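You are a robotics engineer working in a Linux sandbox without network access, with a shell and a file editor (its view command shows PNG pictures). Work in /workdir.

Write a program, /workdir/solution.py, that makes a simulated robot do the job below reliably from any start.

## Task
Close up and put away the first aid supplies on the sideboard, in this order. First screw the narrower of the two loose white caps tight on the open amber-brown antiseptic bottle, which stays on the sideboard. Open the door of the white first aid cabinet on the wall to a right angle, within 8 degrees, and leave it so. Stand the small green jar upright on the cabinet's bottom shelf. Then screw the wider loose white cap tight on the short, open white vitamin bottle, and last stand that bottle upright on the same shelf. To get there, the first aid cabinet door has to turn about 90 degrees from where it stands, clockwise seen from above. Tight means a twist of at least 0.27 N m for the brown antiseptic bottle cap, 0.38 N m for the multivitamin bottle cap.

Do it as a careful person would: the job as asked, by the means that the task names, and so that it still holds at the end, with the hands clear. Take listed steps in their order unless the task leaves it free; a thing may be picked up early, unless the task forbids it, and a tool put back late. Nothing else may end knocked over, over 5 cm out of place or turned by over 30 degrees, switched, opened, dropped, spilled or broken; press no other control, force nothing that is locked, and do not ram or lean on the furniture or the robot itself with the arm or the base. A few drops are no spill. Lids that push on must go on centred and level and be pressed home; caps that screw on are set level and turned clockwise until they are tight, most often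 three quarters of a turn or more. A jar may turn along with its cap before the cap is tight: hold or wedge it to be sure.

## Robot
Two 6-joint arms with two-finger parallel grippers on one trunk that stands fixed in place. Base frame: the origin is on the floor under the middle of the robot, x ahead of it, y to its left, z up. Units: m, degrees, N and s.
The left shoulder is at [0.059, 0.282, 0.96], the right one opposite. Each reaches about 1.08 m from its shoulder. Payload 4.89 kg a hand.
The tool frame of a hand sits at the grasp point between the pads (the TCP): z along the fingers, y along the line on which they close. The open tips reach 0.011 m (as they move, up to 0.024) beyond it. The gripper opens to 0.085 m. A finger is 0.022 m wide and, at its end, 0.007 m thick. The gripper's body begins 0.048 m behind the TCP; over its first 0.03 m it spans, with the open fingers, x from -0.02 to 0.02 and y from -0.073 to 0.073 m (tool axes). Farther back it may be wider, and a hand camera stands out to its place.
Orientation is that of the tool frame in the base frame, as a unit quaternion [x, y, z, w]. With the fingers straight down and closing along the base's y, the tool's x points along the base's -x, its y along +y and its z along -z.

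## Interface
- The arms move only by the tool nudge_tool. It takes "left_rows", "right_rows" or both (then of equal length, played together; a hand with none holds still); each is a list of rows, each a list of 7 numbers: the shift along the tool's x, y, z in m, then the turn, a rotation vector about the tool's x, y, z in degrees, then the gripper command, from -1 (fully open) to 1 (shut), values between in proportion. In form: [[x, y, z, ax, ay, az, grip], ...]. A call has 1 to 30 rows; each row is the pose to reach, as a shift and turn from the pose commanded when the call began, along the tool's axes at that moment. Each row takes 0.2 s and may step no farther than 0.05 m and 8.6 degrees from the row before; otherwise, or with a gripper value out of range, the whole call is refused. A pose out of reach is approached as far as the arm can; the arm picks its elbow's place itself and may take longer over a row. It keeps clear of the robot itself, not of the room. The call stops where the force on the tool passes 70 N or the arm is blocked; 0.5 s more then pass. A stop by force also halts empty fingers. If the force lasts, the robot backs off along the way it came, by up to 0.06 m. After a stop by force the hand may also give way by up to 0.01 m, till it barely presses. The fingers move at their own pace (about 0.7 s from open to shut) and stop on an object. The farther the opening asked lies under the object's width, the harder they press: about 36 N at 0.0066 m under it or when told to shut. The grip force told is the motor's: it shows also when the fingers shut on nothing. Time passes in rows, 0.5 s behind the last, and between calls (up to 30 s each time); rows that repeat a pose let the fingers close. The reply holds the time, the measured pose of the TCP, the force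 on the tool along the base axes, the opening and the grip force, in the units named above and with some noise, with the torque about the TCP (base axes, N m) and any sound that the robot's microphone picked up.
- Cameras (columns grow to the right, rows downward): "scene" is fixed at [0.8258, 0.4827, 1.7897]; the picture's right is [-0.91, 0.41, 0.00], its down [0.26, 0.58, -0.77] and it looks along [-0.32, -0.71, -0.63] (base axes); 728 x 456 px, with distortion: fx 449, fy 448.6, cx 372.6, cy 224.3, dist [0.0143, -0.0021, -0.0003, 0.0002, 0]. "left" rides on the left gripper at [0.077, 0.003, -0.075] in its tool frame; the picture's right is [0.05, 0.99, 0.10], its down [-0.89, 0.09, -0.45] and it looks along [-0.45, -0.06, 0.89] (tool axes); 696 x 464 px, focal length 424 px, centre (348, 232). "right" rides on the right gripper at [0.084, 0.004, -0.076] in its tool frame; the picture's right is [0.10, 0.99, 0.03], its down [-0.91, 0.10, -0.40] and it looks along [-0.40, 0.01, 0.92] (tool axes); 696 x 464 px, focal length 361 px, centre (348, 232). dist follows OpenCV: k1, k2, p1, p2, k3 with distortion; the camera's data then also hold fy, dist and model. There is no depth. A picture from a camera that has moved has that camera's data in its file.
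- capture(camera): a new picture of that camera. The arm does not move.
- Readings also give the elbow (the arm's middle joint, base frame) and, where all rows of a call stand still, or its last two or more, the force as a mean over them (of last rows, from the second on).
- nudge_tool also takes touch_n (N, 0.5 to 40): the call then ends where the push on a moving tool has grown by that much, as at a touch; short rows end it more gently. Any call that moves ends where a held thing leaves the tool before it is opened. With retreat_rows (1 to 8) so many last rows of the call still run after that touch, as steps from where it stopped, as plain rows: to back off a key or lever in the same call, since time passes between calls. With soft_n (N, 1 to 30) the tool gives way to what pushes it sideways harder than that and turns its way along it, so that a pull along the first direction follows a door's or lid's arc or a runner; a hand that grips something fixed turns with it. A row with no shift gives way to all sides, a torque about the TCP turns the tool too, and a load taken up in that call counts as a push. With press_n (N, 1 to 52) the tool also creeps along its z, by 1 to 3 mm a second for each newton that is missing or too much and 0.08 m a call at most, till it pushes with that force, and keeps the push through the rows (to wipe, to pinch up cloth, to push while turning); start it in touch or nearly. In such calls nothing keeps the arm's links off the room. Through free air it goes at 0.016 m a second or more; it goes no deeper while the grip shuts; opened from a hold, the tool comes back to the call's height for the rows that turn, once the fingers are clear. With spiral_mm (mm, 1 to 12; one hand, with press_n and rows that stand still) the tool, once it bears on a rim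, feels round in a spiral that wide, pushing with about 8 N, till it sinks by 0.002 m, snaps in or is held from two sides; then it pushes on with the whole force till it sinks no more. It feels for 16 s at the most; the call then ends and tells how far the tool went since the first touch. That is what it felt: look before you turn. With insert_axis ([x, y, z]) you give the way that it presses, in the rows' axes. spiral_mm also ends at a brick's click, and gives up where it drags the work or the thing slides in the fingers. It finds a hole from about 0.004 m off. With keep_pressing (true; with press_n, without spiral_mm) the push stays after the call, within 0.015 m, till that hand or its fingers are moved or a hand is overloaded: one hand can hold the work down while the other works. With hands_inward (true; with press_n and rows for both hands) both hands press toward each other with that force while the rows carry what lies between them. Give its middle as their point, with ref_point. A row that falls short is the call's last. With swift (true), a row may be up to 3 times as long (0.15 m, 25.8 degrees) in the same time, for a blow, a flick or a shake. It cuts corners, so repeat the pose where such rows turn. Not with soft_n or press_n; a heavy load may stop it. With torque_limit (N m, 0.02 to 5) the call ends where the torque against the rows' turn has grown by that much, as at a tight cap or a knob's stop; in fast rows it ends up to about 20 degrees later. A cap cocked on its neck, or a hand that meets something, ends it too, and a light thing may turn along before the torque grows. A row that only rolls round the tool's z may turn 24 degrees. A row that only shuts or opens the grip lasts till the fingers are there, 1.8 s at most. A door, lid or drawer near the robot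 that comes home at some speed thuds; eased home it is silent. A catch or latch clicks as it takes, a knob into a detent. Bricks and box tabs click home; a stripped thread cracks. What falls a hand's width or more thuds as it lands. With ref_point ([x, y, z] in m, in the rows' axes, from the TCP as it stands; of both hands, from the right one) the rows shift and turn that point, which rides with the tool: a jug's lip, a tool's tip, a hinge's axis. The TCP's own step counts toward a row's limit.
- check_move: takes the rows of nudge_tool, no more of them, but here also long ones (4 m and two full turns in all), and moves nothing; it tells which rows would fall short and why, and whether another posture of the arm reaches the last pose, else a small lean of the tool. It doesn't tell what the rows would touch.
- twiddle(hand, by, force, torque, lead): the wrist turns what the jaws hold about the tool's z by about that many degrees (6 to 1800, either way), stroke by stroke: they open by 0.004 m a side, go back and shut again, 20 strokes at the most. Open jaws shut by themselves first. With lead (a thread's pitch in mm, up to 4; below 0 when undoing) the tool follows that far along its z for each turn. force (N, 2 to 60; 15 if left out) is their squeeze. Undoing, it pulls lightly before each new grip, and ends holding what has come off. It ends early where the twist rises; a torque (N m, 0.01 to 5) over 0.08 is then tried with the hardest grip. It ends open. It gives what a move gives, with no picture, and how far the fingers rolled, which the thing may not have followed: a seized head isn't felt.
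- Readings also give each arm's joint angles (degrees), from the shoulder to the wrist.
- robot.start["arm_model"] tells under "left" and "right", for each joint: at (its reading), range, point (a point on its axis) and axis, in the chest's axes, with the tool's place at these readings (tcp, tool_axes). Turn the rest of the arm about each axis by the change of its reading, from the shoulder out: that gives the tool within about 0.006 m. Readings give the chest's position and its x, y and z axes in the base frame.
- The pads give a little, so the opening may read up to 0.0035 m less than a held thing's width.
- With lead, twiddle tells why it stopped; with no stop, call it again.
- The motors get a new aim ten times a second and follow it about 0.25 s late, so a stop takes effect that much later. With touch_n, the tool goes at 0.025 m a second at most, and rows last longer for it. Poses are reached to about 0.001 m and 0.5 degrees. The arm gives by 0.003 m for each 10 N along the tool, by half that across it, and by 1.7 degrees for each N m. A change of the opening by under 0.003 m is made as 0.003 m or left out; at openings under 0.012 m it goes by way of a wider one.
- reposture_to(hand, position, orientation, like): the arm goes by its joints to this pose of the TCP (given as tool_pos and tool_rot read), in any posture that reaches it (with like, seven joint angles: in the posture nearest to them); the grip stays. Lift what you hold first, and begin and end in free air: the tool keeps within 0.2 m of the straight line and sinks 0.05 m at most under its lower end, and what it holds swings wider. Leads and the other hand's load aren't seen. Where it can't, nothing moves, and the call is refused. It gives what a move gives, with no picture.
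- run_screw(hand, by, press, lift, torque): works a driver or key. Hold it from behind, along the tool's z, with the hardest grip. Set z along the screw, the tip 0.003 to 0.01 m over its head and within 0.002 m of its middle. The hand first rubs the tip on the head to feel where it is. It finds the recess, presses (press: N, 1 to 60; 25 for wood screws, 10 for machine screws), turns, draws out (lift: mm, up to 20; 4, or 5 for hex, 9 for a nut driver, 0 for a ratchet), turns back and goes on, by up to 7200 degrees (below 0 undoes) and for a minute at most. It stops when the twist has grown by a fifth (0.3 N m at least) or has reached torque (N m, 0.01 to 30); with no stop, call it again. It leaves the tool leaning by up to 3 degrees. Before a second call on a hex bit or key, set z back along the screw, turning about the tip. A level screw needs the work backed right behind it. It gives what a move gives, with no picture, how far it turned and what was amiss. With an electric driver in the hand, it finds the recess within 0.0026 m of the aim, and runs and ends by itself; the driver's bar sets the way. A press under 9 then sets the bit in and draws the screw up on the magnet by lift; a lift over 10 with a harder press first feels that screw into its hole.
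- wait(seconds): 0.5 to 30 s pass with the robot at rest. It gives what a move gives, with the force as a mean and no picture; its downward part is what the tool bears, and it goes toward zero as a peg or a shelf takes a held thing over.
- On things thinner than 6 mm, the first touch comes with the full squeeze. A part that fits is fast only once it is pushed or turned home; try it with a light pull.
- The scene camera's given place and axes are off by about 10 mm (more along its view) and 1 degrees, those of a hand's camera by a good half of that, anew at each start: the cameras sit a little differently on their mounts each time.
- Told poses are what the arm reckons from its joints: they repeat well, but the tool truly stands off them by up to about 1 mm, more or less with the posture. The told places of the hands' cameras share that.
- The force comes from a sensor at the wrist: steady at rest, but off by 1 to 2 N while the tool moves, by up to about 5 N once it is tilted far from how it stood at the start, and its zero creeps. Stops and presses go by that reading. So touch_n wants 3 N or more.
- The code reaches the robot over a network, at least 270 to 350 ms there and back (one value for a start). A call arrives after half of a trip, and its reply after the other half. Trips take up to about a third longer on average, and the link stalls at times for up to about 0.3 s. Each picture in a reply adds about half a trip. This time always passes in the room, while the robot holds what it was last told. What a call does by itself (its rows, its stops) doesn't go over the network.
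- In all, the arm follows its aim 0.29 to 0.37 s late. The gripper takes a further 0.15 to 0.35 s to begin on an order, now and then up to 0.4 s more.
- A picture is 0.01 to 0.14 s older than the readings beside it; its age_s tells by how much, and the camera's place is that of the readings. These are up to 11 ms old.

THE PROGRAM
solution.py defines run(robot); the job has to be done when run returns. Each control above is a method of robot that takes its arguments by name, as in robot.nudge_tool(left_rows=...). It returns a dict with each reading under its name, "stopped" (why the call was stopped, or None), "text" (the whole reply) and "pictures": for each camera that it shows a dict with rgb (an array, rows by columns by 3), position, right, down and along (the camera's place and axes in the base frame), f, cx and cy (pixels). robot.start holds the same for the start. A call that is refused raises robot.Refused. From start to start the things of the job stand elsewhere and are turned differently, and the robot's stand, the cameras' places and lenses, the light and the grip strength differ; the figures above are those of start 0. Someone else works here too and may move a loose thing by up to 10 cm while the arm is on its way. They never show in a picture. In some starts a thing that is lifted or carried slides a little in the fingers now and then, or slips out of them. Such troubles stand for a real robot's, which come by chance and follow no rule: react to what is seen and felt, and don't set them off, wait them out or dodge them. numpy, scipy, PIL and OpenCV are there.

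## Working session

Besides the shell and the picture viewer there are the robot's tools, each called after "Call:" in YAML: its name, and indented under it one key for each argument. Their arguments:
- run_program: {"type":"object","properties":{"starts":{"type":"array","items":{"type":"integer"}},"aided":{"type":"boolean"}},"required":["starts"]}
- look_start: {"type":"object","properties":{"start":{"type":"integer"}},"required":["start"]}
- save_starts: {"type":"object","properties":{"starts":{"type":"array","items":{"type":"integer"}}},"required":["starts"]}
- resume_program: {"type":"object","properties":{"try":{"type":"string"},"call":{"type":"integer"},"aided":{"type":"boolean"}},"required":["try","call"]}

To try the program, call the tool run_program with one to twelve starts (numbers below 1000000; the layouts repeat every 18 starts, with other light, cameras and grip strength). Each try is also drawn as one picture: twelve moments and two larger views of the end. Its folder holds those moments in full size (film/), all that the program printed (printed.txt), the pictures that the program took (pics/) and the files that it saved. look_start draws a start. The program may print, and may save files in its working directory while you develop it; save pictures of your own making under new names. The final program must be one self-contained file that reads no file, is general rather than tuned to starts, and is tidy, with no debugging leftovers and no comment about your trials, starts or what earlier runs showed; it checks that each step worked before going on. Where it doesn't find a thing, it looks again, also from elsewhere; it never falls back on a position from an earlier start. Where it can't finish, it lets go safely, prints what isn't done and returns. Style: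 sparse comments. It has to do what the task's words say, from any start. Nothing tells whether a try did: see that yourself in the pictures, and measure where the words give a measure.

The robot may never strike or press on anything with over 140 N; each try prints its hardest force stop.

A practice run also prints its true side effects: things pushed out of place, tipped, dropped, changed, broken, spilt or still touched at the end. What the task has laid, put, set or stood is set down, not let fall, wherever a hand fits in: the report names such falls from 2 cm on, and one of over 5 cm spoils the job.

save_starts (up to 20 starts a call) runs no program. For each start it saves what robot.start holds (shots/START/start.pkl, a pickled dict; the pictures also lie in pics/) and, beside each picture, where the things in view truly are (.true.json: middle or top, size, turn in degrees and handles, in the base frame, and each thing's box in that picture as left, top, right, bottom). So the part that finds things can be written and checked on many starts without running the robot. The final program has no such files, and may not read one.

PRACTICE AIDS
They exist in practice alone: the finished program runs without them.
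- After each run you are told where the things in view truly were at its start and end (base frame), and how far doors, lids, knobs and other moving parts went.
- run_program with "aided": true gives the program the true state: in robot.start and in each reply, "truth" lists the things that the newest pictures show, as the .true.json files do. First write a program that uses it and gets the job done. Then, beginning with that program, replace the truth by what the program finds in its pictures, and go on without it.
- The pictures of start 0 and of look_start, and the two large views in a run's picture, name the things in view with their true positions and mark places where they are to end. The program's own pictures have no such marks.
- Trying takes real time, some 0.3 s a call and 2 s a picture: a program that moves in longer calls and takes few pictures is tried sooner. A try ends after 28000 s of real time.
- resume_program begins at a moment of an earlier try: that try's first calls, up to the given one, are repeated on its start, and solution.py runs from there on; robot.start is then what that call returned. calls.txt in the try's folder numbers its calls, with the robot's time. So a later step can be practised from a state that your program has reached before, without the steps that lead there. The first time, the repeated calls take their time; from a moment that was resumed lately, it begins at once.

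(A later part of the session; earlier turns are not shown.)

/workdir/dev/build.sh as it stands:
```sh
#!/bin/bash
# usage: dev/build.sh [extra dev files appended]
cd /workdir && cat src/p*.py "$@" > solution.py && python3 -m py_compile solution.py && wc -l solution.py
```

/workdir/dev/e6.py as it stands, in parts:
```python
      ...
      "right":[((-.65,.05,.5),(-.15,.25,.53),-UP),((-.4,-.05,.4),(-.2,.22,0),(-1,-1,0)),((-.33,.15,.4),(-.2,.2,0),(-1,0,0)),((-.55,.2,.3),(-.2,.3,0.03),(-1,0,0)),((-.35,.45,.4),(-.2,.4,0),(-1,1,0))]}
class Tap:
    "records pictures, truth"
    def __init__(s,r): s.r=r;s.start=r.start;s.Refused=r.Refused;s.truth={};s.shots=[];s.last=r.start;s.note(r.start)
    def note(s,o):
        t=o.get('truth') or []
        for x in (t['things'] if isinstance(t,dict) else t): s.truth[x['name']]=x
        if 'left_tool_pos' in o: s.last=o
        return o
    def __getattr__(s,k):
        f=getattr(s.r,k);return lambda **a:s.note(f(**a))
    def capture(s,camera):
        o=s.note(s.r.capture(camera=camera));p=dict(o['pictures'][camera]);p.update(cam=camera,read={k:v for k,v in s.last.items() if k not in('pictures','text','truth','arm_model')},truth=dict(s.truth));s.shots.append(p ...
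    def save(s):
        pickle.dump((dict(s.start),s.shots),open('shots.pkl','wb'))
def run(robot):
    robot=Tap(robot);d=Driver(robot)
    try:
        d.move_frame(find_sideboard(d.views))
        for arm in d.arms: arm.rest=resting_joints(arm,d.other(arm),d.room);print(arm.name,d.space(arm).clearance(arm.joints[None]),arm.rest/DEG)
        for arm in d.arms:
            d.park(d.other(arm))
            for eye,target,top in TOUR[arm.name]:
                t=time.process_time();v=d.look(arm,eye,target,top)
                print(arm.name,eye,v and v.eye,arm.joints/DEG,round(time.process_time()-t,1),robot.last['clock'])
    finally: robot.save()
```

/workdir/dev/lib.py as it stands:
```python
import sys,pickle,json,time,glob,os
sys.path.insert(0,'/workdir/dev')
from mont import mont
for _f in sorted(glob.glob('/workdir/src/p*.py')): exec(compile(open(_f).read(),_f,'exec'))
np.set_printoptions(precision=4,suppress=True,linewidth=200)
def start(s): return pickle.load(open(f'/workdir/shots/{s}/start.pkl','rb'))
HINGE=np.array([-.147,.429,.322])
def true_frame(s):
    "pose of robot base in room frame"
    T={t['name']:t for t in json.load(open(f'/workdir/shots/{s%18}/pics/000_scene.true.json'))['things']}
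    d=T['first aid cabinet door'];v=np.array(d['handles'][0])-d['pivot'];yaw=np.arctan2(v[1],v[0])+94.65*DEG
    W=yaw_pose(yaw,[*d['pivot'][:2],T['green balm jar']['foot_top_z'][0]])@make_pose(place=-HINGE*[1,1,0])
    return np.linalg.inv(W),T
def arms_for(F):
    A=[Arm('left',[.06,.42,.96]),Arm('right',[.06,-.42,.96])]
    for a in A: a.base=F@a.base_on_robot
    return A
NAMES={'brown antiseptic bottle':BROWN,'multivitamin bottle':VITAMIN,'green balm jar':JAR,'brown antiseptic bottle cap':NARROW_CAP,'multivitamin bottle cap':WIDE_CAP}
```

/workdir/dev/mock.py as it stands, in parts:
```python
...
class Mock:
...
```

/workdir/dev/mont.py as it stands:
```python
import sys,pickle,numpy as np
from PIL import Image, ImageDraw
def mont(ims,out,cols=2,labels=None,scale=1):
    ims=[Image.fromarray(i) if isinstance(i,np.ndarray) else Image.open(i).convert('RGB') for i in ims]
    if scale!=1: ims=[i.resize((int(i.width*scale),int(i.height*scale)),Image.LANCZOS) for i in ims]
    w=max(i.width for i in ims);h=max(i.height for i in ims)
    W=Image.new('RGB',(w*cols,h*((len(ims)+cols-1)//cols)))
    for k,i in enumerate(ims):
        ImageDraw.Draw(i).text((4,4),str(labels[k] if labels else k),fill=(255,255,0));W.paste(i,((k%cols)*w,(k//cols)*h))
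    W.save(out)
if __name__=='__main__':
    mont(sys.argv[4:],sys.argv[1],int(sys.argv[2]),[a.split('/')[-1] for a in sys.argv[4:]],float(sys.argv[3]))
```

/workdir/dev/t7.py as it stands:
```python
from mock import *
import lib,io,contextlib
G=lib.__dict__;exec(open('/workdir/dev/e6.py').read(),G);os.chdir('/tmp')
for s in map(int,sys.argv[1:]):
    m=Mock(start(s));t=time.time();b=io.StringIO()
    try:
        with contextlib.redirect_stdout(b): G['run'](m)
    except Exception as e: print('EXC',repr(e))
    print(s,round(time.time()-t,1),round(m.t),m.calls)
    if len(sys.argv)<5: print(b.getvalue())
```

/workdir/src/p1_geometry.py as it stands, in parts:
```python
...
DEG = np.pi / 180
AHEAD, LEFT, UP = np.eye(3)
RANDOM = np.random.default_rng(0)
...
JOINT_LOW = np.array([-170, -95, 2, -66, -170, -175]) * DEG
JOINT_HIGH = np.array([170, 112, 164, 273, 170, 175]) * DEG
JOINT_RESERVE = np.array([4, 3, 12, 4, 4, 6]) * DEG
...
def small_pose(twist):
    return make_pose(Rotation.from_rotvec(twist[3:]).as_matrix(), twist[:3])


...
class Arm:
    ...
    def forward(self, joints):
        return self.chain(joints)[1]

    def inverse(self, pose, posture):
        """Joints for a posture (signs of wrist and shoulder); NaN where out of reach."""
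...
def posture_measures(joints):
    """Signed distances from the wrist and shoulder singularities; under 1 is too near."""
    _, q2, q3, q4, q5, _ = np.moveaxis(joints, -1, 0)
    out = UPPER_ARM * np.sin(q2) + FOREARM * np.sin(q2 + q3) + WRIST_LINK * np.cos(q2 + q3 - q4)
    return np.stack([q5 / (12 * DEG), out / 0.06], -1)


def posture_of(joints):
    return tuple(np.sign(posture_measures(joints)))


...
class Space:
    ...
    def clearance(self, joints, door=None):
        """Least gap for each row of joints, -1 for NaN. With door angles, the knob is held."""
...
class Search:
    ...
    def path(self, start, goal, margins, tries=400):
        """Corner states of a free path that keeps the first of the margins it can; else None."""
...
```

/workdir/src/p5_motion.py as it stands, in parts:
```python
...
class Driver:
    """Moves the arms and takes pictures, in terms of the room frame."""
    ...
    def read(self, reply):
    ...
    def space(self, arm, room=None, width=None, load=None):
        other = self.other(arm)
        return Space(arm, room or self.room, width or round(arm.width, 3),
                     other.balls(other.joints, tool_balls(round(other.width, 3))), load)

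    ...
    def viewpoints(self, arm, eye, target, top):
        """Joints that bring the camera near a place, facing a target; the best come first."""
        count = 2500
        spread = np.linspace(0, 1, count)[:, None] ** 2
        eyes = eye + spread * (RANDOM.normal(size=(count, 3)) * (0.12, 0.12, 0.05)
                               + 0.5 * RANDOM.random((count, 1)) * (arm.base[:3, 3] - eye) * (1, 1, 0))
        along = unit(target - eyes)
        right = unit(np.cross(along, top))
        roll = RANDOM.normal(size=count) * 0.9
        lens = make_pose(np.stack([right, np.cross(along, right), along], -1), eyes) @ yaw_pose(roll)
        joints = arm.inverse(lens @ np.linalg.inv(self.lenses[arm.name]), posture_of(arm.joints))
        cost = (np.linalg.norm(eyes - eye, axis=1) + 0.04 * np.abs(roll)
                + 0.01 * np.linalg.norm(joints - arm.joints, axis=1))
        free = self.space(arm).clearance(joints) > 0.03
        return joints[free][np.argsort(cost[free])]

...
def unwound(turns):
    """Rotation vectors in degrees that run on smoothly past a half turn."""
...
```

Call:
run_program:
  starts: [0,3,6]
  aided: true

```text
start 0: the program ran to its end; ended at 80 s after 25 calls; force stops 0; side effects: none; picture: runs/009_start0/film.png
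truly, at the start (base frame, m): brown antiseptic bottle middle [0.723, -0.474, 0.866], turned -115.0 degrees; first aid cabinet door middle [0.687, -0.572, 1.35], turned to 0.0 degrees (shut 0.0, open 105.0); green balm jar middle [0.66, -0.35, 0.825], turned 37.0 degrees; multivitamin bottle middle [0.433, -0.542, 0.848], turned -169.0 degrees
truly, at the end (base frame, m): brown antiseptic bottle middle [0.723, -0.474, 0.866], turned -115.0 degrees; first aid cabinet door middle [0.687, -0.572, 1.35], turned to 0.0 degrees (shut 0.0, open 105.0); green balm jar middle [0.66, -0.35, 0.825], turned 37.0 degrees; multivitamin bottle middle [0.433, -0.542, 0.848], turned -169.0 degrees; surface cleaner bottle trigger middle [0.879, -0.455, 0.98], turned to -0.0 degrees (shut 0.0, open 20.0); balm jar lid middle [0.66, -0.35, 0.847], turned 37.0 degrees; lid middle [0.939, -0.351, 1.01], turned -73.0 degrees; surface cleaner bottle middle [0.849, -0.462, 0.912], turned -166.0 degrees; lid middle [0.768, -0.595, 0.929], turned -76.0 degrees; tumbler middle [0.812, -0.291, 0.846], turned -106.0 degrees; teaspoon middle [0.717, -0.243, 0.807], turned -138.0 degrees; water bottle middle [0.939, -0.351, 0.906], turned -73.0 degrees; medicine bottle middle [0.768, -0.595, 0.868], turned -76.0 degrees; brown antiseptic bottle cap middle [0.599, -0.571, 0.808], turned 110.0 degrees; multivitamin bottle cap middle [0.499, -0.495, 0.809], turned -3.0 degrees; tumbler middle [0.814, -0.07, 0.846], turned -130.0 degrees
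truly, parts that move: first aid cabinet door turns from 0 (shut) to 105 (open) degrees: 0 at the start, 0 to 0 on the way, 0 at the end; surface cleaner bottle trigger turns from 0 (shut) to 20 (open) degrees: -0 at the start, -0 to -0 on the way, -0 at the end
left [0.072] [ 60. -45. 100.  55.  90.   0.]
right [0.072] [110. -30. 100.  70.  90.   0.]
left (-0.42, 0.7, 0.4) [-0.42   0.701  0.4  ] [ 31.5  56.5  15.3  93.9  95.6 -72.5] 0.1 17.0
left (-0.33, 0.5, 0.4) [-0.329  0.501  0.401] [  44.1   60.1   20.1  116.8   99.9 -121.3] 0.1 21.9
left (-0.55, 0.3, 0.4) [-0.55  0.3   0.4 ] [50.2 53.8 15.7 85.5 86.4 33.8] 0.1 29.1
left (-0.35, 0.25, 0.35) [-0.44   0.239  0.391] [ 47.5  51.8  37.1 123.7  69.6 105.7] 0.1 34.3
left (-0.65, 0.45, 0.5) [-0.649  0.451  0.5  ] [ 42.4  12.3  82.2 160.7  79.7  -9.8] 0.1 40.8
right (-0.65, 0.05, 0.5) [-0.65   0.049  0.501] [  4.2 -54.2 137.1 164.5 131.6 -60.8] 0.5 57.2
right (-0.4, -0.05, 0.4) [-0.4  -0.05  0.4 ] [-61.7 -13.2 102.1  87.   72.2 -63.4] 0.2 63.7
right (-0.33, 0.15, 0.4) [-0.372  0.142  0.407] [-39.6  -2.2  94.4  90.8  80.7   3.1] 0.1 68.5
right (-0.55, 0.2, 0.3) [-0.572  0.215  0.314] [-30.8 -38.8 137.1 128.8  76.7  20.8] 0.2 73.6
right (-0.35, 0.45, 0.4) [-0.35   0.45   0.399] [-12.   10.5  85.5 105.4  82.1  76.9] 0.2 79.1

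start 3: the program ran to its end; ended at 69 s after 24 calls; force stops 0; side effects: none; picture: runs/009_start3/film.png
truly, at the start (base frame, m): brown antiseptic bottle middle [0.84, 0.097, 0.871], turned -32.0 degrees; first aid cabinet door middle [0.851, 0.089, 1.355], turned to 0.0 degrees (shut 0.0, open 105.0); green balm jar middle [0.666, 0.225, 0.83], turned 99.0 degrees; multivitamin bottle middle [0.624, 0.066, 0.853], turned 93.0 degrees
truly, at the end (base frame, m): brown antiseptic bottle middle [0.84, 0.097, 0.871], turned -32.0 degrees; first aid cabinet door middle [0.851, 0.089, 1.355], turned to 0.0 degrees (shut 0.0, open 105.0); green balm jar middle [0.666, 0.225, 0.83], turned 99.0 degrees; multivitamin bottle middle [0.624, 0.066, 0.853], turned 93.0 degrees; balm jar lid middle [0.666, 0.225, 0.852], turned 99.0 degrees; surface cleaner bottle trigger middle [0.92, 0.305, 0.985], turned to -0.0 degrees (shut 0.0, open 20.0); lid middle [0.886, 0.423, 1.015], turned -32.0 degrees; lid middle [0.914, 0.122, 0.935], turned -132.0 degrees; surface cleaner bottle middle [0.9, 0.282, 0.918], turned -131.0 degrees; teaspoon middle [0.599, 0.338, 0.812], turned -70.0 degrees; tumbler middle [0.777, 0.395, 0.851], turned -93.0 degrees; medicine bottle middle [0.914, 0.122, 0.873], turned -132.0 degrees; water bottle middle [0.886, 0.423, 0.912], turned -32.0 degrees; multivitamin bottle cap middle [0.672, 0.0, 0.814], turned 83.0 degrees; brown antiseptic bottle cap middle [0.797, 0.022, 0.813], turned 89.0 degrees
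truly, parts that move: first aid cabinet door turns from 0 (shut) to 105 (open) degrees: 0 at the start, 0 to 0 on the way, 0 at the end; surface cleaner bottle trigger turns from 0 (shut) to 20 (open) degrees: -0 at the start, -0 to -0 on the way, -0 at the end; kitchen scale tare button slides from 0 (shut) to 2 (open) mm: -0 at the start, -0 to -0 on the way, -0 at the end
left [0.072] [ 40. -45. 100.  55.  90.   0.]
right [0.072] [ 40. -45. 100.  55.  90.   0.]
left (-0.42, 0.7, 0.4) [-0.42  0.7   0.4 ] [-27.    9.9  81.1  82.2  71.  -26.1] 0.2 13.9
left (-0.33, 0.5, 0.4) [-0.342  0.505  0.402] [  4.2  24.2  63.1  85.3  96.4 -39.4] 0.2 19.2
left (-0.55, 0.3, 0.4) [-0.55  0.3   0.4 ] [ 23.3   7.3  85.6 104.2  95.9  25.5] 0.2 24.0
left (-0.35, 0.25, 0.35) [-0.405  0.246  0.383] [ 12.6  19.3  79.1 113.2  73.5  60.2] 0.1 28.5
left (-0.65, 0.45, 0.5) [-0.65  0.45  0.5 ] [ 11.8 -32.  117.5 150.1  86.5  -5.4] 0.1 34.1
right (-0.65, 0.05, 0.5) [-0.65  0.05  0.5 ] [ 11.5 -23.5 113.  151.8  75.9  -5.3] 0.1 44.5
right (-0.4, -0.05, 0.4) [-0.401 -0.05   0.4  ] [  5.   22.7  64.5  89.9  78.7 -42.7] 0.1 49.4
right (-0.33, 0.15, 0.4) [-0.332  0.149  0.4  ] [ 27.3  53.4  17.   67.1 109.5 -34.1] 0.2 54.5
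right (-0.55, 0.2, 0.3) [-0.564  0.201  0.301] [ 24.    9.7 103.2 139.9  79.   28.3] 0.3 61.7
right (-0.35, 0.45, 0.4) [-0.35   0.45   0.399] [32.5 56.6 15.6 86.1 75.1 91.4] 0.2 68.0

start 6: the program ran to its end; ended at 83 s after 26 calls; force stops 0; side effects: none; picture: runs/009_start6/film.png
truly, at the start (base frame, m): brown antiseptic bottle middle [0.718, 0.515, 0.873], turned -124.0 degrees; first aid cabinet door middle [0.661, 0.541, 1.357], turned to 0.0 degrees (shut 0.0, open 105.0); green balm jar middle [0.482, 0.54, 0.832], turned 129.0 degrees; multivitamin bottle middle [0.5, 0.364, 0.855], turned 74.0 degrees
truly, at the end (base frame, m): brown antiseptic bottle middle [0.718, 0.515, 0.873], turned -124.0 degrees; first aid cabinet door middle [0.661, 0.541, 1.357], turned to 0.0 degrees (shut 0.0, open 105.0); green balm jar middle [0.482, 0.54, 0.832], turned 129.0 degrees; multivitamin bottle middle [0.5, 0.364, 0.855], turned 74.0 degrees; balm jar lid middle [0.482, 0.54, 0.854], turned 129.0 degrees; surface cleaner bottle trigger middle [0.622, 0.745, 0.987], turned to -0.0 degrees (shut 0.0, open 20.0); teaspoon middle [0.351, 0.665, 0.814], turned -3.0 degrees; lid middle [0.56, 0.812, 1.017], turned -39.0 degrees; tumbler middle [0.46, 0.748, 0.853], turned -11.0 degrees; surface cleaner bottle middle [0.639, 0.719, 0.919], turned -57.0 degrees; multivitamin bottle cap middle [0.609, 0.361, 0.816], turned 135.0 degrees; lid middle [0.755, 0.588, 0.937], turned -65.0 degrees; water bottle middle [0.56, 0.812, 0.914], turned -39.0 degrees; brown antiseptic bottle cap middle [0.693, 0.448, 0.815], turned 84.0 degrees; medicine bottle middle [0.755, 0.588, 0.875], turned -65.0 degrees; tumbler middle [0.205, 0.756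, 0.853], turned -57.0 degrees
truly, parts that move: first aid cabinet door turns from 0 (shut) to 105 (open) degrees: 0 at the start, 0 to 0 on the way, 0 at the end; surface cleaner bottle trigger turns from 0 (shut) to 20 (open) degrees: -0 at the start, -0 to -0 on the way, -0 at the end
left [0.058] [110. -30. 100.  70.  90.   0.]
right [0.072] [ 60. -45. 100.  55.  90.   0.]
left (-0.42, 0.7, 0.4) [-0.42   0.701  0.4  ] [-89.9 -11.7 101.   74.4  77.8 -54.6] 0.1 15.8
left (-0.33, 0.5, 0.4) [-0.349  0.504  0.398] [-42.7 -13.9 107.4  97.5  97.8 -54.9] 0.2 21.5
left (-0.55, 0.3, 0.4) [-0.55  0.3   0.4 ] [-15.  -30.1 115.5  97.3  97.2  21.7] 0.1 26.8
left (-0.35, 0.25, 0.35) [-0.391  0.252  0.387] [-35.6 -18.1 116.6 108.5  69.7  51.9] 0.2 31.6
left (-0.65, 0.45, 0.5) [-0.65  0.45  0.5 ] [ 20.2 -57.1 125.  126.5 139.7 -10.7] 0.1 38.6
right (-0.65, 0.05, 0.5) [-0.65  0.05  0.5 ] [ 35.4   6.   90.8 165.5  61.5  -6.5] 0.4 53.6
right (-0.4, -0.05, 0.4) [-0.4   -0.05   0.399] [ 38.   54.5  15.   86.5  78.5 -75.5] 0.1 58.9
right (-0.33, 0.15, 0.4) [-0.342  0.15   0.404] [ 38.4  58.1  22.1 103.8  60.8  97.2] 0.1 67.9
right (-0.55, 0.2, 0.3) [-0.577  0.193  0.301] [ 48.6  31.5  74.7 140.3  75.1  15.8] 0.2 74.5
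right (-0.35, 0.45, 0.4) [-0.403  0.419  0.4  ] [ 59.2  60.   21.4 119.5  82.6 120.9] 0.1 81.8
```

```bash
cd /workdir && ls runs/009_start3/pics | head -30 | tr '\n' ' ' && python3 - <<'E'
import sys;sys.path.insert(0,'dev')
from lib import *
st,sh=pickle.load(open('runs/009_start3/shots.pkl','rb'))
mont([p['rgb'] for p in sh],'view/a.png',3,[p['cam'] for p in sh],.75)
E
```

```text
000_left.json 000_left.png 000_right.json 000_right.png 000_scene.json 000_scene.png 007_left.json 007_left.png 010_left.json 010_left.png 012_left.json 012_left.png 015_left.json 015_left.png 018_left.json 018_left.png 022_right.json 022_right.png 024_right.json 024_right.png 027_right.json 027_right.png 031_right.json 031_right.png 034_right.json 034_right.png 
```

View /workdir/view/a.png

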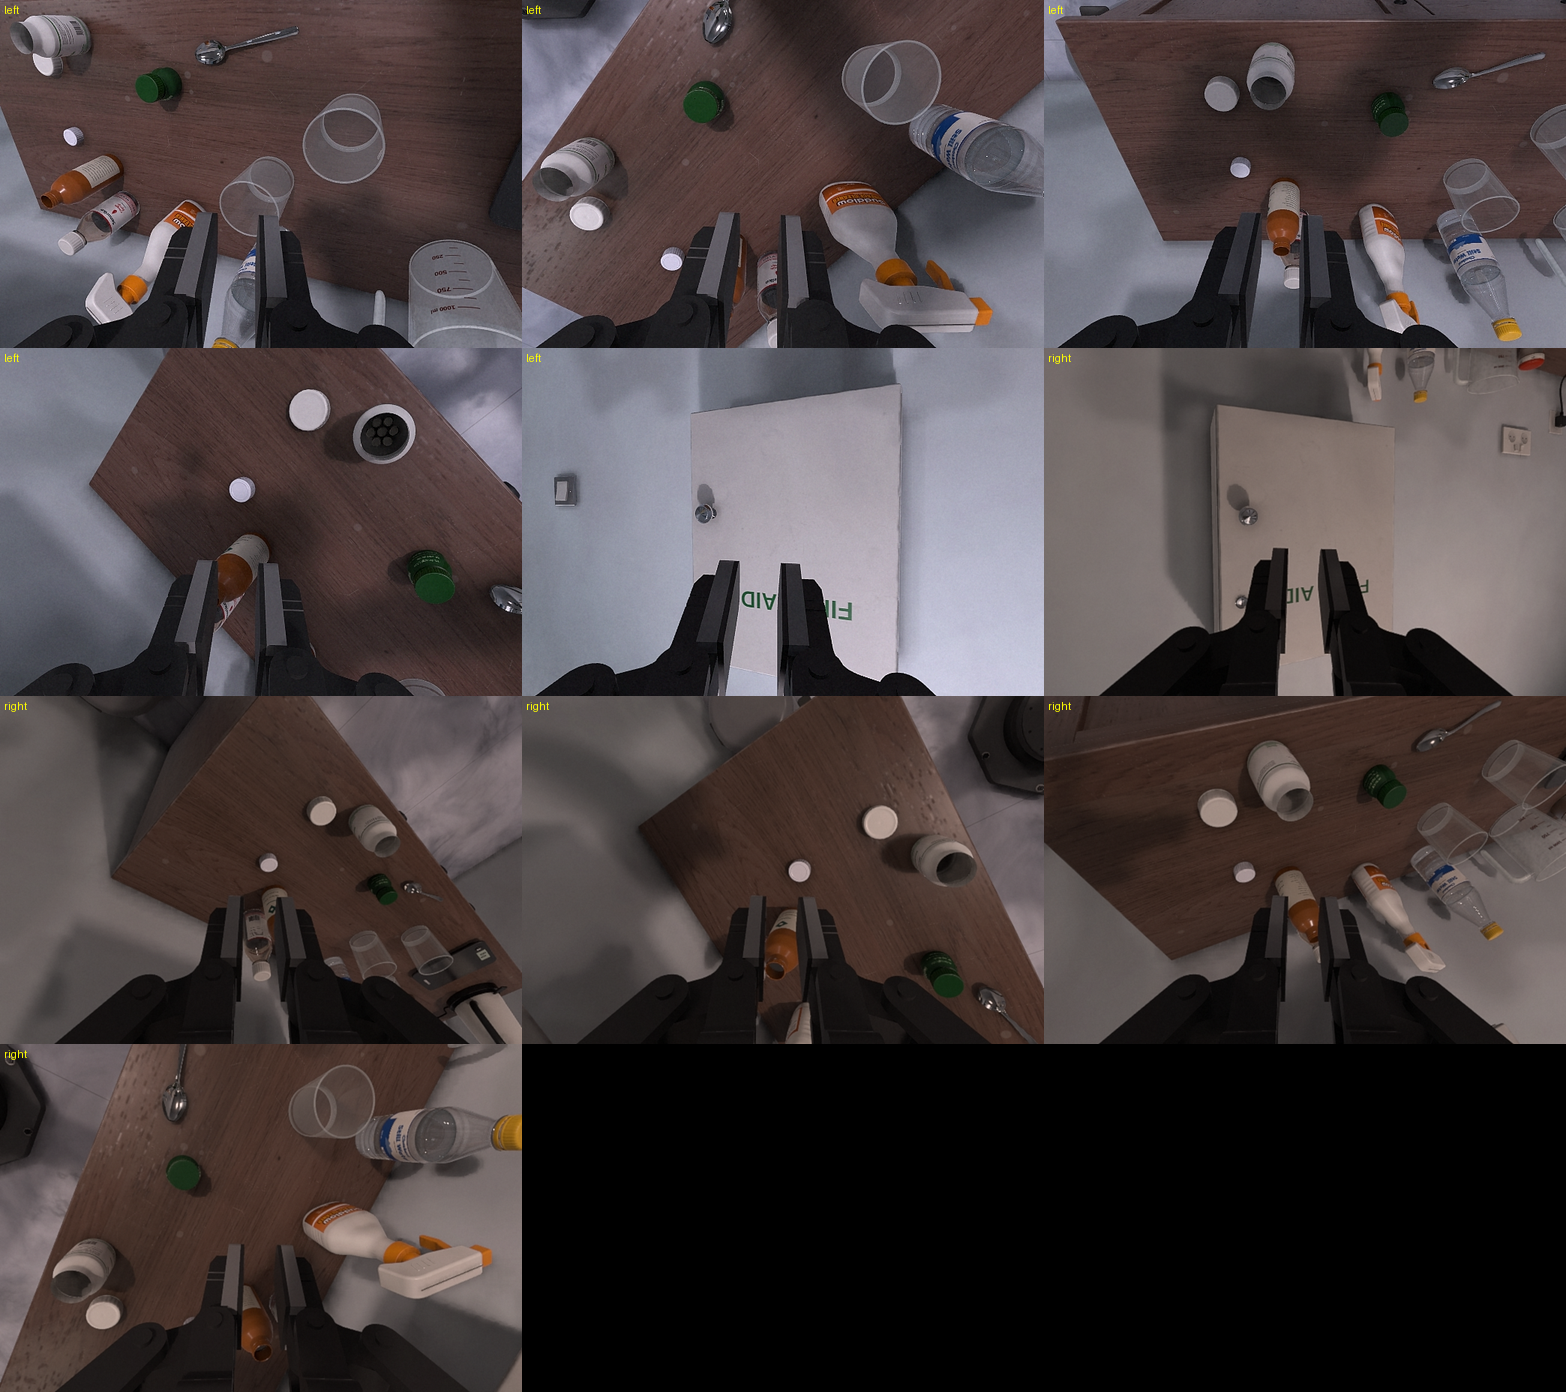

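```bash
cd /workdir && python3 - <<'E'
s=open('src/p5_motion.py').read()
s=s.replace('''        joints = arm.inverse(lens @ np.linalg.inv(self.lenses[arm.name]), posture_of(arm.joints))''','''        past_fingers = small_pose([0, 0, 0, -12 * DEG, 0, 0])
        joints = arm.inverse(lens @ past_fingers @ np.linalg.inv(self.lenses[arm.name]), posture_of(arm.joints))''')
open('src/p5_motion.py','w').write(s)
s=open('dev/e6.py').read()
a=s.index('TOUR=');b=s.index('class Tap')
s=s[:a]+'''TOUR={"left":[((-.42,.75,.42),(-.2,.62,0),(-1,0,0)),((-.35,.55,.4),(-.17,.36,0),(-1,1,0)),((-.55,.3,.42),(-.17,.27,0),(-1,0,0)),((-.37,.33,.4),(-.13,.33,0),(-1,-.5,0)),((-.72,.45,.5),(-.15,.2,.53),-LEFT)],
      "right":[((-.72,.0,.5),(-.15,.2,.53),-LEFT),((-.33,-.1,.38),(-.17,.2,0),(-.4,-1,0)),((-.36,.15,.42),(-.2,.2,0),(-1,0,0)),((-.58,.15,.33),(-.13,.28,0.03),(-1,0,0)),((-.38,.48,.42),(-.2,.48,0),(-1,.7,0))]}
'''+s[b:]
s=s.replace("                print(arm.name,eye,v and v.eye,arm.joints/DEG,round(time.process_time()-t,1),robot.last['clock'])\n","").replace(";print(arm.name,d.space(arm).clearance(arm.joints[None]),arm.rest/DEG)","")
open('dev/e6.py','w').write(s)
E
cd dev;  python3 t7.py $(seq 0 19) 24 26 28 44 | tr '\n' '|'; cd ..; dev/build.sh dev/e6.py
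```

```text
0 4.2 78 18|1 2.0 65 15|2 2.1 60 14|3 2.0 60 14|4 1.9 59 14|5 2.0 61 15|6 2.1 70 16|7 4.1 83 18|8 2.0 62 14|9 2.1 62 15|10 2.5 76 18|11 2.4 68 16|12 2.1 63 15|13 2.1 60 14|14 2.4 63 15|15 2.0 62 14|16 2.0 58 14|17 2.2 61 14|18 3.5 80 18|19 2.0 62 14|24 2.0 71 16|26 2.0 61 14|28 2.2 73 16|44 2.0 62 14|852 solution.py
```

Call:
run_program:
  starts: [0,1,2,3,4,5,6,7,8]
  aided: true

```text
start 0: the program ran to its end; ended at 92 s after 28 calls; force stops 0; side effects: none; picture: runs/010_start0/film.png
truly, at the start (base frame, m): brown antiseptic bottle middle [0.723, -0.474, 0.866], turned -115.0 degrees; first aid cabinet door middle [0.687, -0.572, 1.35], turned to 0.0 degrees (shut 0.0, open 105.0); green balm jar middle [0.66, -0.35, 0.825], turned 37.0 degrees; multivitamin bottle middle [0.433, -0.542, 0.848], turned -169.0 degrees
truly, at the end (base frame, m): brown antiseptic bottle middle [0.723, -0.474, 0.866], turned -115.0 degrees; first aid cabinet door middle [0.687, -0.572, 1.35], turned to 0.0 degrees (shut 0.0, open 105.0); green balm jar middle [0.66, -0.35, 0.825], turned 37.0 degrees; multivitamin bottle middle [0.433, -0.542, 0.848], turned -169.0 degrees; surface cleaner bottle trigger middle [0.879, -0.455, 0.98], turned to -0.0 degrees (shut 0.0, open 20.0); lid middle [0.939, -0.351, 1.01], turned -73.0 degrees; balm jar lid middle [0.66, -0.35, 0.847], turned 37.0 degrees; surface cleaner bottle middle [0.849, -0.462, 0.912], turned -166.0 degrees; lid middle [0.768, -0.595, 0.929], turned -76.0 degrees; tumbler middle [0.812, -0.291, 0.846], turned -106.0 degrees; water bottle middle [0.939, -0.351, 0.906], turned -73.0 degrees; teaspoon middle [0.717, -0.243, 0.807], turned -138.0 degrees; medicine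 bottle middle [0.768, -0.595, 0.868], turned -76.0 degrees; brown antiseptic bottle cap middle [0.599, -0.571, 0.808], turned 110.0 degrees; multivitamin bottle cap middle [0.499, -0.495, 0.809], turned -3.0 degrees; tumbler middle [0.814, -0.07, 0.846], turned -130.0 degrees
truly, parts that move: first aid cabinet door turns from 0 (shut) to 105 (open) degrees: 0 at the start, 0 to 0 on the way, 0 at the end; surface cleaner bottle trigger turns from 0 (shut) to 20 (open) degrees: -0 at the start, -0 to -0 on the way, -0 at the end

start 1: the program ran to its end; ended at 75 s after 25 calls; force stops 0; side effects: none; picture: runs/010_start1/film.png
truly, at the start (base frame, m): brown antiseptic bottle middle [0.873, -0.108, 0.872], turned 160.0 degrees; first aid cabinet door middle [0.874, -0.007, 1.355], turned to 0.0 degrees (shut 0.0, open 105.0); green balm jar middle [0.714, 0.15, 0.831], turned 96.0 degrees; multivitamin bottle middle [0.645, 0.087, 0.854], turned -95.0 degrees
truly, at the end (base frame, m): brown antiseptic bottle middle [0.873, -0.108, 0.872], turned 160.0 degrees; first aid cabinet door middle [0.874, -0.007, 1.355], turned to 0.0 degrees (shut 0.0, open 105.0); green balm jar middle [0.714, 0.15, 0.831], turned 96.0 degrees; multivitamin bottle middle [0.645, 0.087, 0.854], turned -95.0 degrees; lid middle [0.942, 0.308, 1.016], turned -60.0 degrees; surface cleaner bottle trigger middle [0.975, 0.187, 0.986], turned to -0.0 degrees (shut 0.0, open 20.0); balm jar lid middle [0.714, 0.15, 0.853], turned 96.0 degrees; surface cleaner bottle middle [0.945, 0.18, 0.918], turned -168.0 degrees; teaspoon middle [0.691, 0.261, 0.813], turned -143.0 degrees; lid middle [0.94, -0.001, 0.935], turned -137.0 degrees; water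 bottle middle [0.942, 0.308, 0.912], turned -60.0 degrees; tumbler middle [0.836, 0.322, 0.852], turned -51.0 degrees; medicine bottle middle [0.94, -0.001, 0.874], turned -137.0 degrees; tumbler middle [0.771, 0.445, 0.852], turned -132.0 degrees; multivitamin bottle cap middle [0.685, -0.051, 0.815], turned 91.0 degrees; brown antiseptic bottle cap middle [0.802, -0.079, 0.814], turned 68.0 degrees
truly, parts that move: first aid cabinet door turns from 0 (shut) to 105 (open) degrees: 0 at the start, 0 to 0 on the way, 0 at the end; kitchen scale tare button slides from 0 (shut) to 2 (open) mm: -0 at the start, -0 to -0 on the way, -0 at the end; surface cleaner bottle trigger turns from 0 (shut) to 20 (open) degrees: -0 at the start, -0 to -0 on the way, -0 at the end

start 2: the program ran to its end; ended at 68 s after 24 calls; force stops 0; side effects: none; picture: runs/010_start2/film.png
truly, at the start (base frame, m): brown antiseptic bottle middle [0.819, 0.036, 0.862], turned -31.0 degrees; first aid cabinet door middle [0.881, -0.125, 1.345], turned to 0.0 degrees (shut 0.0, open 105.0); green balm jar middle [0.727, 0.06, 0.821], turned 96.0 degrees; multivitamin bottle middle [0.642, -0.261, 0.844], turned -15.0 degrees
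truly, at the end (base frame, m): brown antiseptic bottle middle [0.819, 0.036, 0.862], turned -31.0 degrees; first aid cabinet door middle [0.881, -0.125, 1.345], turned to 0.0 degrees (shut 0.0, open 105.0); green balm jar middle [0.727, 0.06, 0.821], turned 96.0 degrees; multivitamin bottle middle [0.642, -0.261, 0.844], turned -15.0 degrees; surface cleaner bottle trigger middle [0.961, 0.092, 0.976], turned to -0.0 degrees (shut 0.0, open 20.0); lid middle [0.979, 0.188, 1.006], turned -83.0 degrees; balm jar lid middle [0.727, 0.06, 0.843], turned 96.0 degrees; surface cleaner bottle middle [0.97, 0.062, 0.908], turned -74.0 degrees; lid middle [0.963, -0.095, 0.925], turned -124.0 degrees; water bottle middle [0.979, 0.188, 0.902], turned -83.0 degrees; teaspoon middle [0.702, 0.23, 0.803], turned -75.0 degrees; tumbler middle [0.849, 0.27, 0.842], turned -126.0 degrees; medicine bottle middle [0.963, -0.095, 0.864], turned -124.0 degrees; multivitamin bottle cap middle [0.69, -0.149, 0.805], turned 82.0 degrees; brown antiseptic bottle cap middle [0.824, -0.163, 0.804], turned 31.0 degrees
truly, parts that move: first aid cabinet door turns from 0 (shut) to 105 (open) degrees: 0 at the start, 0 to 0 on the way, 0 at the end; kitchen scale tare button slides from 0 (shut) to 2 (open) mm: -0 at the start, -0 to -0 on the way, -0 at the end; surface cleaner bottle trigger turns from 0 (shut) to 20 (open) degrees: -0 at the start, -0 to -0 on the way, -0 at the end

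start 3: the program ran to its end; ended at 71 s after 24 calls; force stops 0; side effects: none; picture: runs/010_start3/film.png
truly, at the start (base frame, m): brown antiseptic bottle middle [0.84, 0.097, 0.871], turned -32.0 degrees; first aid cabinet door middle [0.851, 0.089, 1.355], turned to 0.0 degrees (shut 0.0, open 105.0); green balm jar middle [0.666, 0.225, 0.83], turned 99.0 degrees; multivitamin bottle middle [0.624, 0.066, 0.853], turned 93.0 degrees
truly, at the end (base frame, m): brown antiseptic bottle middle [0.84, 0.097, 0.871], turned -32.0 degrees; first aid cabinet door middle [0.851, 0.089, 1.355], turned to 0.0 degrees (shut 0.0, open 105.0); green balm jar middle [0.666, 0.225, 0.83], turned 99.0 degrees; multivitamin bottle middle [0.624, 0.066, 0.853], turned 93.0 degrees; balm jar lid middle [0.666, 0.225, 0.852], turned 99.0 degrees; surface cleaner bottle trigger middle [0.92, 0.305, 0.985], turned to -0.0 degrees (shut 0.0, open 20.0); lid middle [0.886, 0.423, 1.015], turned -32.0 degrees; lid middle [0.914, 0.122, 0.935], turned -132.0 degrees; surface cleaner bottle middle [0.9, 0.282, 0.918], turned -131.0 degrees; teaspoon middle [0.599, 0.338, 0.812], turned -70.0 degrees; tumbler middle [0.777, 0.395, 0.851], turned -93.0 degrees; water bottle middle [0.886, 0.423, 0.912], turned -32.0 degrees; medicine bottle middle [0.914, 0.122, 0.873], turned -132.0 degrees; tumbler middle [0.669, 0.486, 0.851], turned -133.0 degrees; multivitamin bottle cap middle [0.672, 0.0, 0.814], turned 83.0 degrees; brown antiseptic bottle cap middle [0.797, 0.022, 0.813], turned 89.0 degrees
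truly, parts that move: first aid cabinet door turns from 0 (shut) to 105 (open) degrees: 0 at the start, 0 to 0 on the way, 0 at the end; kitchen scale tare button slides from 0 (shut) to 2 (open) mm: -0 at the start, -0 to -0 on the way, -0 at the end; surface cleaner bottle trigger turns from 0 (shut) to 20 (open) degrees: -0 at the start, -0 to -0 on the way, -0 at the end

start 4: the program ran to its end; ended at 69 s after 24 calls; force stops 0; side effects: none; picture: runs/010_start4/film.png
truly, at the start (base frame, m): brown antiseptic bottle middle [0.846, -0.088, 0.861], turned 143.0 degrees; first aid cabinet door middle [0.877, -0.15, 1.344], turned to 0.0 degrees (shut 0.0, open 105.0); green balm jar middle [0.765, -0.026, 0.82], turned 65.0 degrees; multivitamin bottle middle [0.631, -0.276, 0.843], turned 15.0 degrees
truly, at the end (base frame, m): brown antiseptic bottle middle [0.846, -0.088, 0.861], turned 143.0 degrees; first aid cabinet door middle [0.877, -0.15, 1.344], turned to 0.0 degrees (shut 0.0, open 105.0); green balm jar middle [0.765, -0.026, 0.82], turned 65.0 degrees; multivitamin bottle middle [0.631, -0.276, 0.843], turned 15.0 degrees; lid middle [0.99, 0.123, 1.005], turned -70.0 degrees; surface cleaner bottle trigger middle [0.975, 0.02, 0.975], turned to -0.0 degrees (shut 0.0, open 20.0); balm jar lid middle [0.765, -0.026, 0.842], turned 65.0 degrees; tumbler middle [0.83, 0.128, 0.841], turned -95.0 degrees; teaspoon middle [0.702, 0.118, 0.802], turned -47.0 degrees; water bottle middle [0.99, 0.123, 0.901], turned -70.0 degrees; surface cleaner bottle middle [0.981, -0.01, 0.907], turned -78.0 degrees; tumbler middle [0.811, 0.289, 0.841], turned -96.0 degrees; lid middle [0.978, -0.184, 0.924], turned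 -94.0 degrees; measuring jug middle [0.941, 0.347, 0.867], turned -119.0 degrees
truly, parts that move: first aid cabinet door turns from 0 (shut) to 105 (open) degrees: 0 at the start, 0 to 0 on the way, 0 at the end; kitchen scale tare button slides from 0 (shut) to 2 (open) mm: -0 at the start, -0 to -0 on the way, -0 at the end; surface cleaner bottle trigger turns from 0 (shut) to 20 (open) degrees: -0 at the start, -0 to -0 on the way, -0 at the end

start 5: the program ran to its end; ended at 70 s after 24 calls; force stops 0; side effects: none; picture: runs/010_start5/film.png
truly, at the start (base frame, m): brown antiseptic bottle middle [0.88, -0.17, 0.859], turned 68.0 degrees; first aid cabinet door middle [0.804, -0.007, 1.343], turned to 0.0 degrees (shut 0.0, open 105.0); green balm jar middle [0.681, 0.118, 0.818], turned 105.0 degrees; multivitamin bottle middle [0.567, -0.084, 0.841], turned 14.0 degrees
truly, at the end (base frame, m): brown antiseptic bottle middle [0.88, -0.17, 0.859], turned 68.0 degrees; first aid cabinet door middle [0.804, -0.007, 1.343], turned to 0.0 degrees (shut 0.0, open 105.0); green balm jar middle [0.681, 0.118, 0.818], turned 105.0 degrees; multivitamin bottle middle [0.567, -0.084, 0.841], turned 14.0 degrees; lid middle [0.896, 0.265, 1.003], turned -25.0 degrees; balm jar lid middle [0.681, 0.118, 0.84], turned 105.0 degrees; tumbler middle [0.671, 0.309, 0.839], turned -126.0 degrees; teaspoon middle [0.583, 0.317, 0.801], turned -83.0 degrees; water bottle middle [0.896, 0.265, 0.9], turned -25.0 degrees; surface cleaner bottle middle [0.904, 0.142, 0.906], turned -87.0 degrees; tumbler middle [0.668, 0.432, 0.839], turned -61.0 degrees; lid middle [0.911, -0.024, 0.923], turned -53.0 degrees
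truly, parts that move: first aid cabinet door turns from 0 (shut) to 105 (open) degrees: 0 at the start, 0 to 0 on the way, 0 at the end; kitchen scale tare button slides from 0 (shut) to 2 (open) mm: -0 at the start, -0 to -0 on the way, -0 at the end; second socket switch turns from -7 (shut) to 7 (open) degrees: 7 at the start, 7 to 7 on the way, 7 at the end; surface cleaner bottle trigger turns from 0 (shut) to 20 (open) degrees: -0 at the start, -0 to -0 on the way, -0 at the end

start 6: the program crashed; ended at 38 s after 12 calls; force stops 0; side effects: none; picture: runs/010_start6/film.png
truly, at the start (base frame, m): brown antiseptic bottle middle [0.718, 0.515, 0.873], turned -124.0 degrees; first aid cabinet door middle [0.661, 0.541, 1.357], turned to 0.0 degrees (shut 0.0, open 105.0); green balm jar middle [0.482, 0.54, 0.832], turned 129.0 degrees; multivitamin bottle middle [0.5, 0.364, 0.855], turned 74.0 degrees
truly, at the end (base frame, m): brown antiseptic bottle middle [0.718, 0.515, 0.873], turned -124.0 degrees; first aid cabinet door middle [0.661, 0.541, 1.357], turned to 0.0 degrees (shut 0.0, open 105.0); green balm jar middle [0.482, 0.54, 0.832], turned 129.0 degrees; multivitamin bottle middle [0.5, 0.364, 0.855], turned 74.0 degrees
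truly, parts that move: first aid cabinet door turns from 0 (shut) to 105 (open) degrees: 0 at the start, 0 to 0 on the way, 0 at the end; second socket switch turns from -7 (shut) to 7 (open) degrees: 7 at the start, 7 to 7 on the way, 7 at the end; surface cleaner bottle trigger turns from 0 (shut) to 20 (open) degrees: -0 at the start, -0 to -0 on the way, -0 at the end; kitchen scale tare button slides from 0 (shut) to 2 (open) mm: -0 at the start, -0 to -0 on the way, -0 at the end
Traceback (most recent call last):
  File "solution.py", line 851, in run
    t=time.process_time();v=d.look(arm,eye,target,top)
                            ~~~~~~^^^^^^^^^^^^^^^^^^^^
  File "solution.py", line 772, in look
    self.follow(arm, path + [joints])
    ~~~~~~~~~~~^^^^^^^^^^^^^^^^^^^^^^
  File "solution.py", line 736, in follow
    self.play(arm, arm.forward(run))
    ~~~~~~~~~^^^^^^^^^^^^^^^^^^^^^^^
  File "solution.py", line 704, in play
    raise Trouble(f"the {arm.name} arm fell short of its aim")
<run_path>.Trouble: the left arm fell short of its aim

start 7: the program ran to its end; ended at 94 s after 27 calls; force stops 0; side effects: none; picture: runs/010_start7/film.png
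truly, at the start (base frame, m): brown antiseptic bottle middle [0.59, -0.678, 0.867], turned 39.0 degrees; first aid cabinet door middle [0.536, -0.703, 1.35], turned to 0.0 degrees (shut 0.0, open 105.0); green balm jar middle [0.546, -0.511, 0.826], turned 40.0 degrees; multivitamin bottle middle [0.241, -0.655, 0.849], turned 117.0 degrees
truly, at the end (base frame, m): brown antiseptic bottle middle [0.59, -0.678, 0.867], turned 39.0 degrees; first aid cabinet door middle [0.536, -0.703, 1.35], turned to 0.0 degrees (shut 0.0, open 105.0); green balm jar middle [0.546, -0.511, 0.826], turned 40.0 degrees; multivitamin bottle middle [0.241, -0.655, 0.849], turned 117.0 degrees; lid middle [0.804, -0.579, 1.011], turned -70.0 degrees; surface cleaner bottle trigger middle [0.735, -0.661, 0.981], turned to -0.0 degrees (shut 0.0, open 20.0); balm jar lid middle [0.546, -0.511, 0.848], turned 40.0 degrees; tumbler middle [0.675, -0.427, 0.847], turned -159.0 degrees; surface cleaner bottle middle [0.706, -0.673, 0.913], turned -157.0 degrees; water bottle middle [0.804, -0.579, 0.907], turned -70.0 degrees; teaspoon middle [0.643, -0.329, 0.808], turned -125.0 degrees; lid middle [0.595, -0.791, 0.93], turned -178.0 degrees; tumbler middle [0.75, -0.246, 0.847], turned -124.0 degrees; medicine bottle middle [0.595, -0.791, 0.869], turned -178.0 degrees; multivitamin bottle cap middle [0.357, -0.643, 0.81], turned 38.0 degrees
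truly, parts that move: first aid cabinet door turns from 0 (shut) to 105 (open) degrees: 0 at the start, 0 to 0 on the way, 0 at the end; kitchen scale tare button slides from 0 (shut) to 2 (open) mm: -0 at the start, -0 to -0 on the way, -0 at the end; surface cleaner bottle trigger turns from 0 (shut) to 20 (open) degrees: -0 at the start, -0 to -0 on the way, -0 at the end

start 8: the program ran to its end; ended at 71 s after 24 calls; force stops 0; side effects: none; picture: runs/010_start8/film.png
truly, at the start (base frame, m): brown antiseptic bottle middle [0.893, 0.163, 0.871], turned -145.0 degrees; first aid cabinet door middle [0.894, 0.023, 1.355], turned to 0.0 degrees (shut 0.0, open 105.0); green balm jar middle [0.741, 0.135, 0.83], turned 85.0 degrees; multivitamin bottle middle [0.649, -0.147, 0.853], turned 165.0 degrees
truly, at the end (base frame, m): brown antiseptic bottle middle [0.893, 0.163, 0.871], turned -145.0 degrees; first aid cabinet door middle [0.894, 0.023, 1.355], turned to 0.0 degrees (shut 0.0, open 105.0); green balm jar middle [0.741, 0.135, 0.83], turned 85.0 degrees; multivitamin bottle middle [0.649, -0.147, 0.853], turned 165.0 degrees; surface cleaner bottle trigger middle [0.982, 0.202, 0.985], turned to -0.0 degrees (shut 0.0, open 20.0); balm jar lid middle [0.741, 0.135, 0.852], turned 85.0 degrees; lid middle [0.983, 0.301, 1.015], turned -25.0 degrees; surface cleaner bottle middle [0.981, 0.171, 0.918], turned -91.0 degrees; teaspoon middle [0.732, 0.319, 0.812], turned -69.0 degrees; tumbler middle [0.865, 0.333, 0.851], turned -139.0 degrees; water bottle middle [0.983, 0.301, 0.912], turned -25.0 degrees; lid middle [0.992, -0.001, 0.935], turned -79.0 degrees; medicine bottle middle [0.992, -0.001,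 0.873], turned -79.0 degrees; multivitamin bottle cap middle [0.746, -0.083, 0.814], turned 141.0 degrees; brown antiseptic bottle cap middle [0.872, -0.072, 0.813], turned 77.0 degrees
truly, parts that move: first aid cabinet door turns from 0 (shut) to 105 (open) degrees: 0 at the start, 0 to 0 on the way, 0 at the end; kitchen scale tare button slides from 0 (shut) to 2 (open) mm: -0 at the start, -0 to -0 on the way, -0 at the end; surface cleaner bottle trigger turns from 0 (shut) to 20 (open) degrees: -0 at the start, -0 to -0 on the way, -0 at the end
```

```bash
cd /workdir; ls runs/010_start6; tail -n 4 runs/010_start6/calls.txt | cut -c1-400; cat > dev/t8.py <<'E'
from mock import *
import lib
G=lib.__dict__;exec(open('/workdir/dev/e6.py').read(),G);os.chdir('/tmp')
m=Mock(start(6));G['run'](m)
L=np.array([q for n,q,w in m.trace if n=='left'])/DEG
k=np.argmax(L[:,2]);print(L[55:115:3].round())
E
cd dev; python3 t8.py
```

```text
calls.txt
film
film.png
pics
printed.txt
shots.pkl
solution.py
9 28.1 s capture
10 32.2 s nudge_tool
11 32.5 s capture
12 37.5 s nudge_tool
[[-14. -35. 117. 107.  99.  22.]
 [-14. -35. 117. 107. 100.  23.]
 [-15. -34. 117. 107.  99.  23.]
 [-25. -27. 114. 109.  92.  26.]
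 [-36. -20. 112. 110.  85.  28.]
 [-39. -18. 111. 110.  84.  28.]
 [-39. -18. 111. 110.  84.  28.]
 [-26. -23. 113. 109.  94.  31.]
 [ -8. -31. 115. 108. 108.  34.]
 [ 10. -38. 117. 106. 123.  37.]
 [ 29. -46. 119. 105. 137.  41.]
 [ 47. -53. 121. 104. 152.  44.]
 [ 61. -59. 122. 102. 163.  47.]
 [ 62. -59. 122. 102. 164.  47.]
 [ 63. -59. 122. 101. 163.  47.]
 [ 69. -55. 119.  97. 153.  40.]
 [ 76. -51. 116.  93. 142.  33.]
 [ 83. -46. 112.  88. 131.  26.]
 [ 90. -42. 109.  83. 120.  19.]
 [ 97. -38. 106.  79. 109.  12.]]
```

```bash
cd /workdir && cat > dev/e7.py <<'E'

import pickle
def run(robot):
    d=Driver(robot);out=[]
    for n in range(400):
        arm=d.arms[n%2]
        while True:
            q=RANDOM.uniform(JOINT_LOW+JOINT_RESERVE,JOINT_HIGH-JOINT_RESERVE)
            if n%4<2: q[4]=RANDOM.uniform(130,166)*DEG
            Q=np.linspace(arm.joints,q,31)[1:]
            if (posture_measures(Q)>1).all() and arm.forward(Q)[:,2,3].min()>.75: break
        st=np.linalg.inv(arm.aim)@arm.forward(Q)
        rows=np.column_stack([st[:,:3,3],unwound(Rotation.from_matrix(st[:,:3,:3]).as_rotvec(degrees=True)),np.full(30,-1.)])
        try: o=robot.check_move(**{arm.name+'_rows':rows.tolist()})
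        except robot.Refused as e: continue
        out.append((arm.name,Q,o['text']))
    pickle.dump(out,open('g.pkl','wb'))
E
dev/build.sh dev/e7.py
```

```text
839 solution.py
```

Call:
run_program:
  starts: [6]
  aided: true

```text
start 6: the program ran to its end; ended at 155 s after 400 calls; force stops 0; side effects: none; picture: runs/011_start6/film.png
truly, at the start (base frame, m): brown antiseptic bottle middle [0.718, 0.515, 0.873], turned -124.0 degrees; first aid cabinet door middle [0.661, 0.541, 1.357], turned to 0.0 degrees (shut 0.0, open 105.0); green balm jar middle [0.482, 0.54, 0.832], turned 129.0 degrees; multivitamin bottle middle [0.5, 0.364, 0.855], turned 74.0 degrees
truly, at the end (base frame, m): brown antiseptic bottle middle [0.718, 0.515, 0.873], turned -124.0 degrees; first aid cabinet door middle [0.661, 0.541, 1.357], turned to 0.0 degrees (shut 0.0, open 105.0); green balm jar middle [0.482, 0.54, 0.832], turned 129.0 degrees; multivitamin bottle middle [0.5, 0.364, 0.855], turned 74.0 degrees
truly, parts that move: first aid cabinet door turns from 0 (shut) to 105 (open) degrees: 0 at the start, 0 to 0 on the way, 0 at the end
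```

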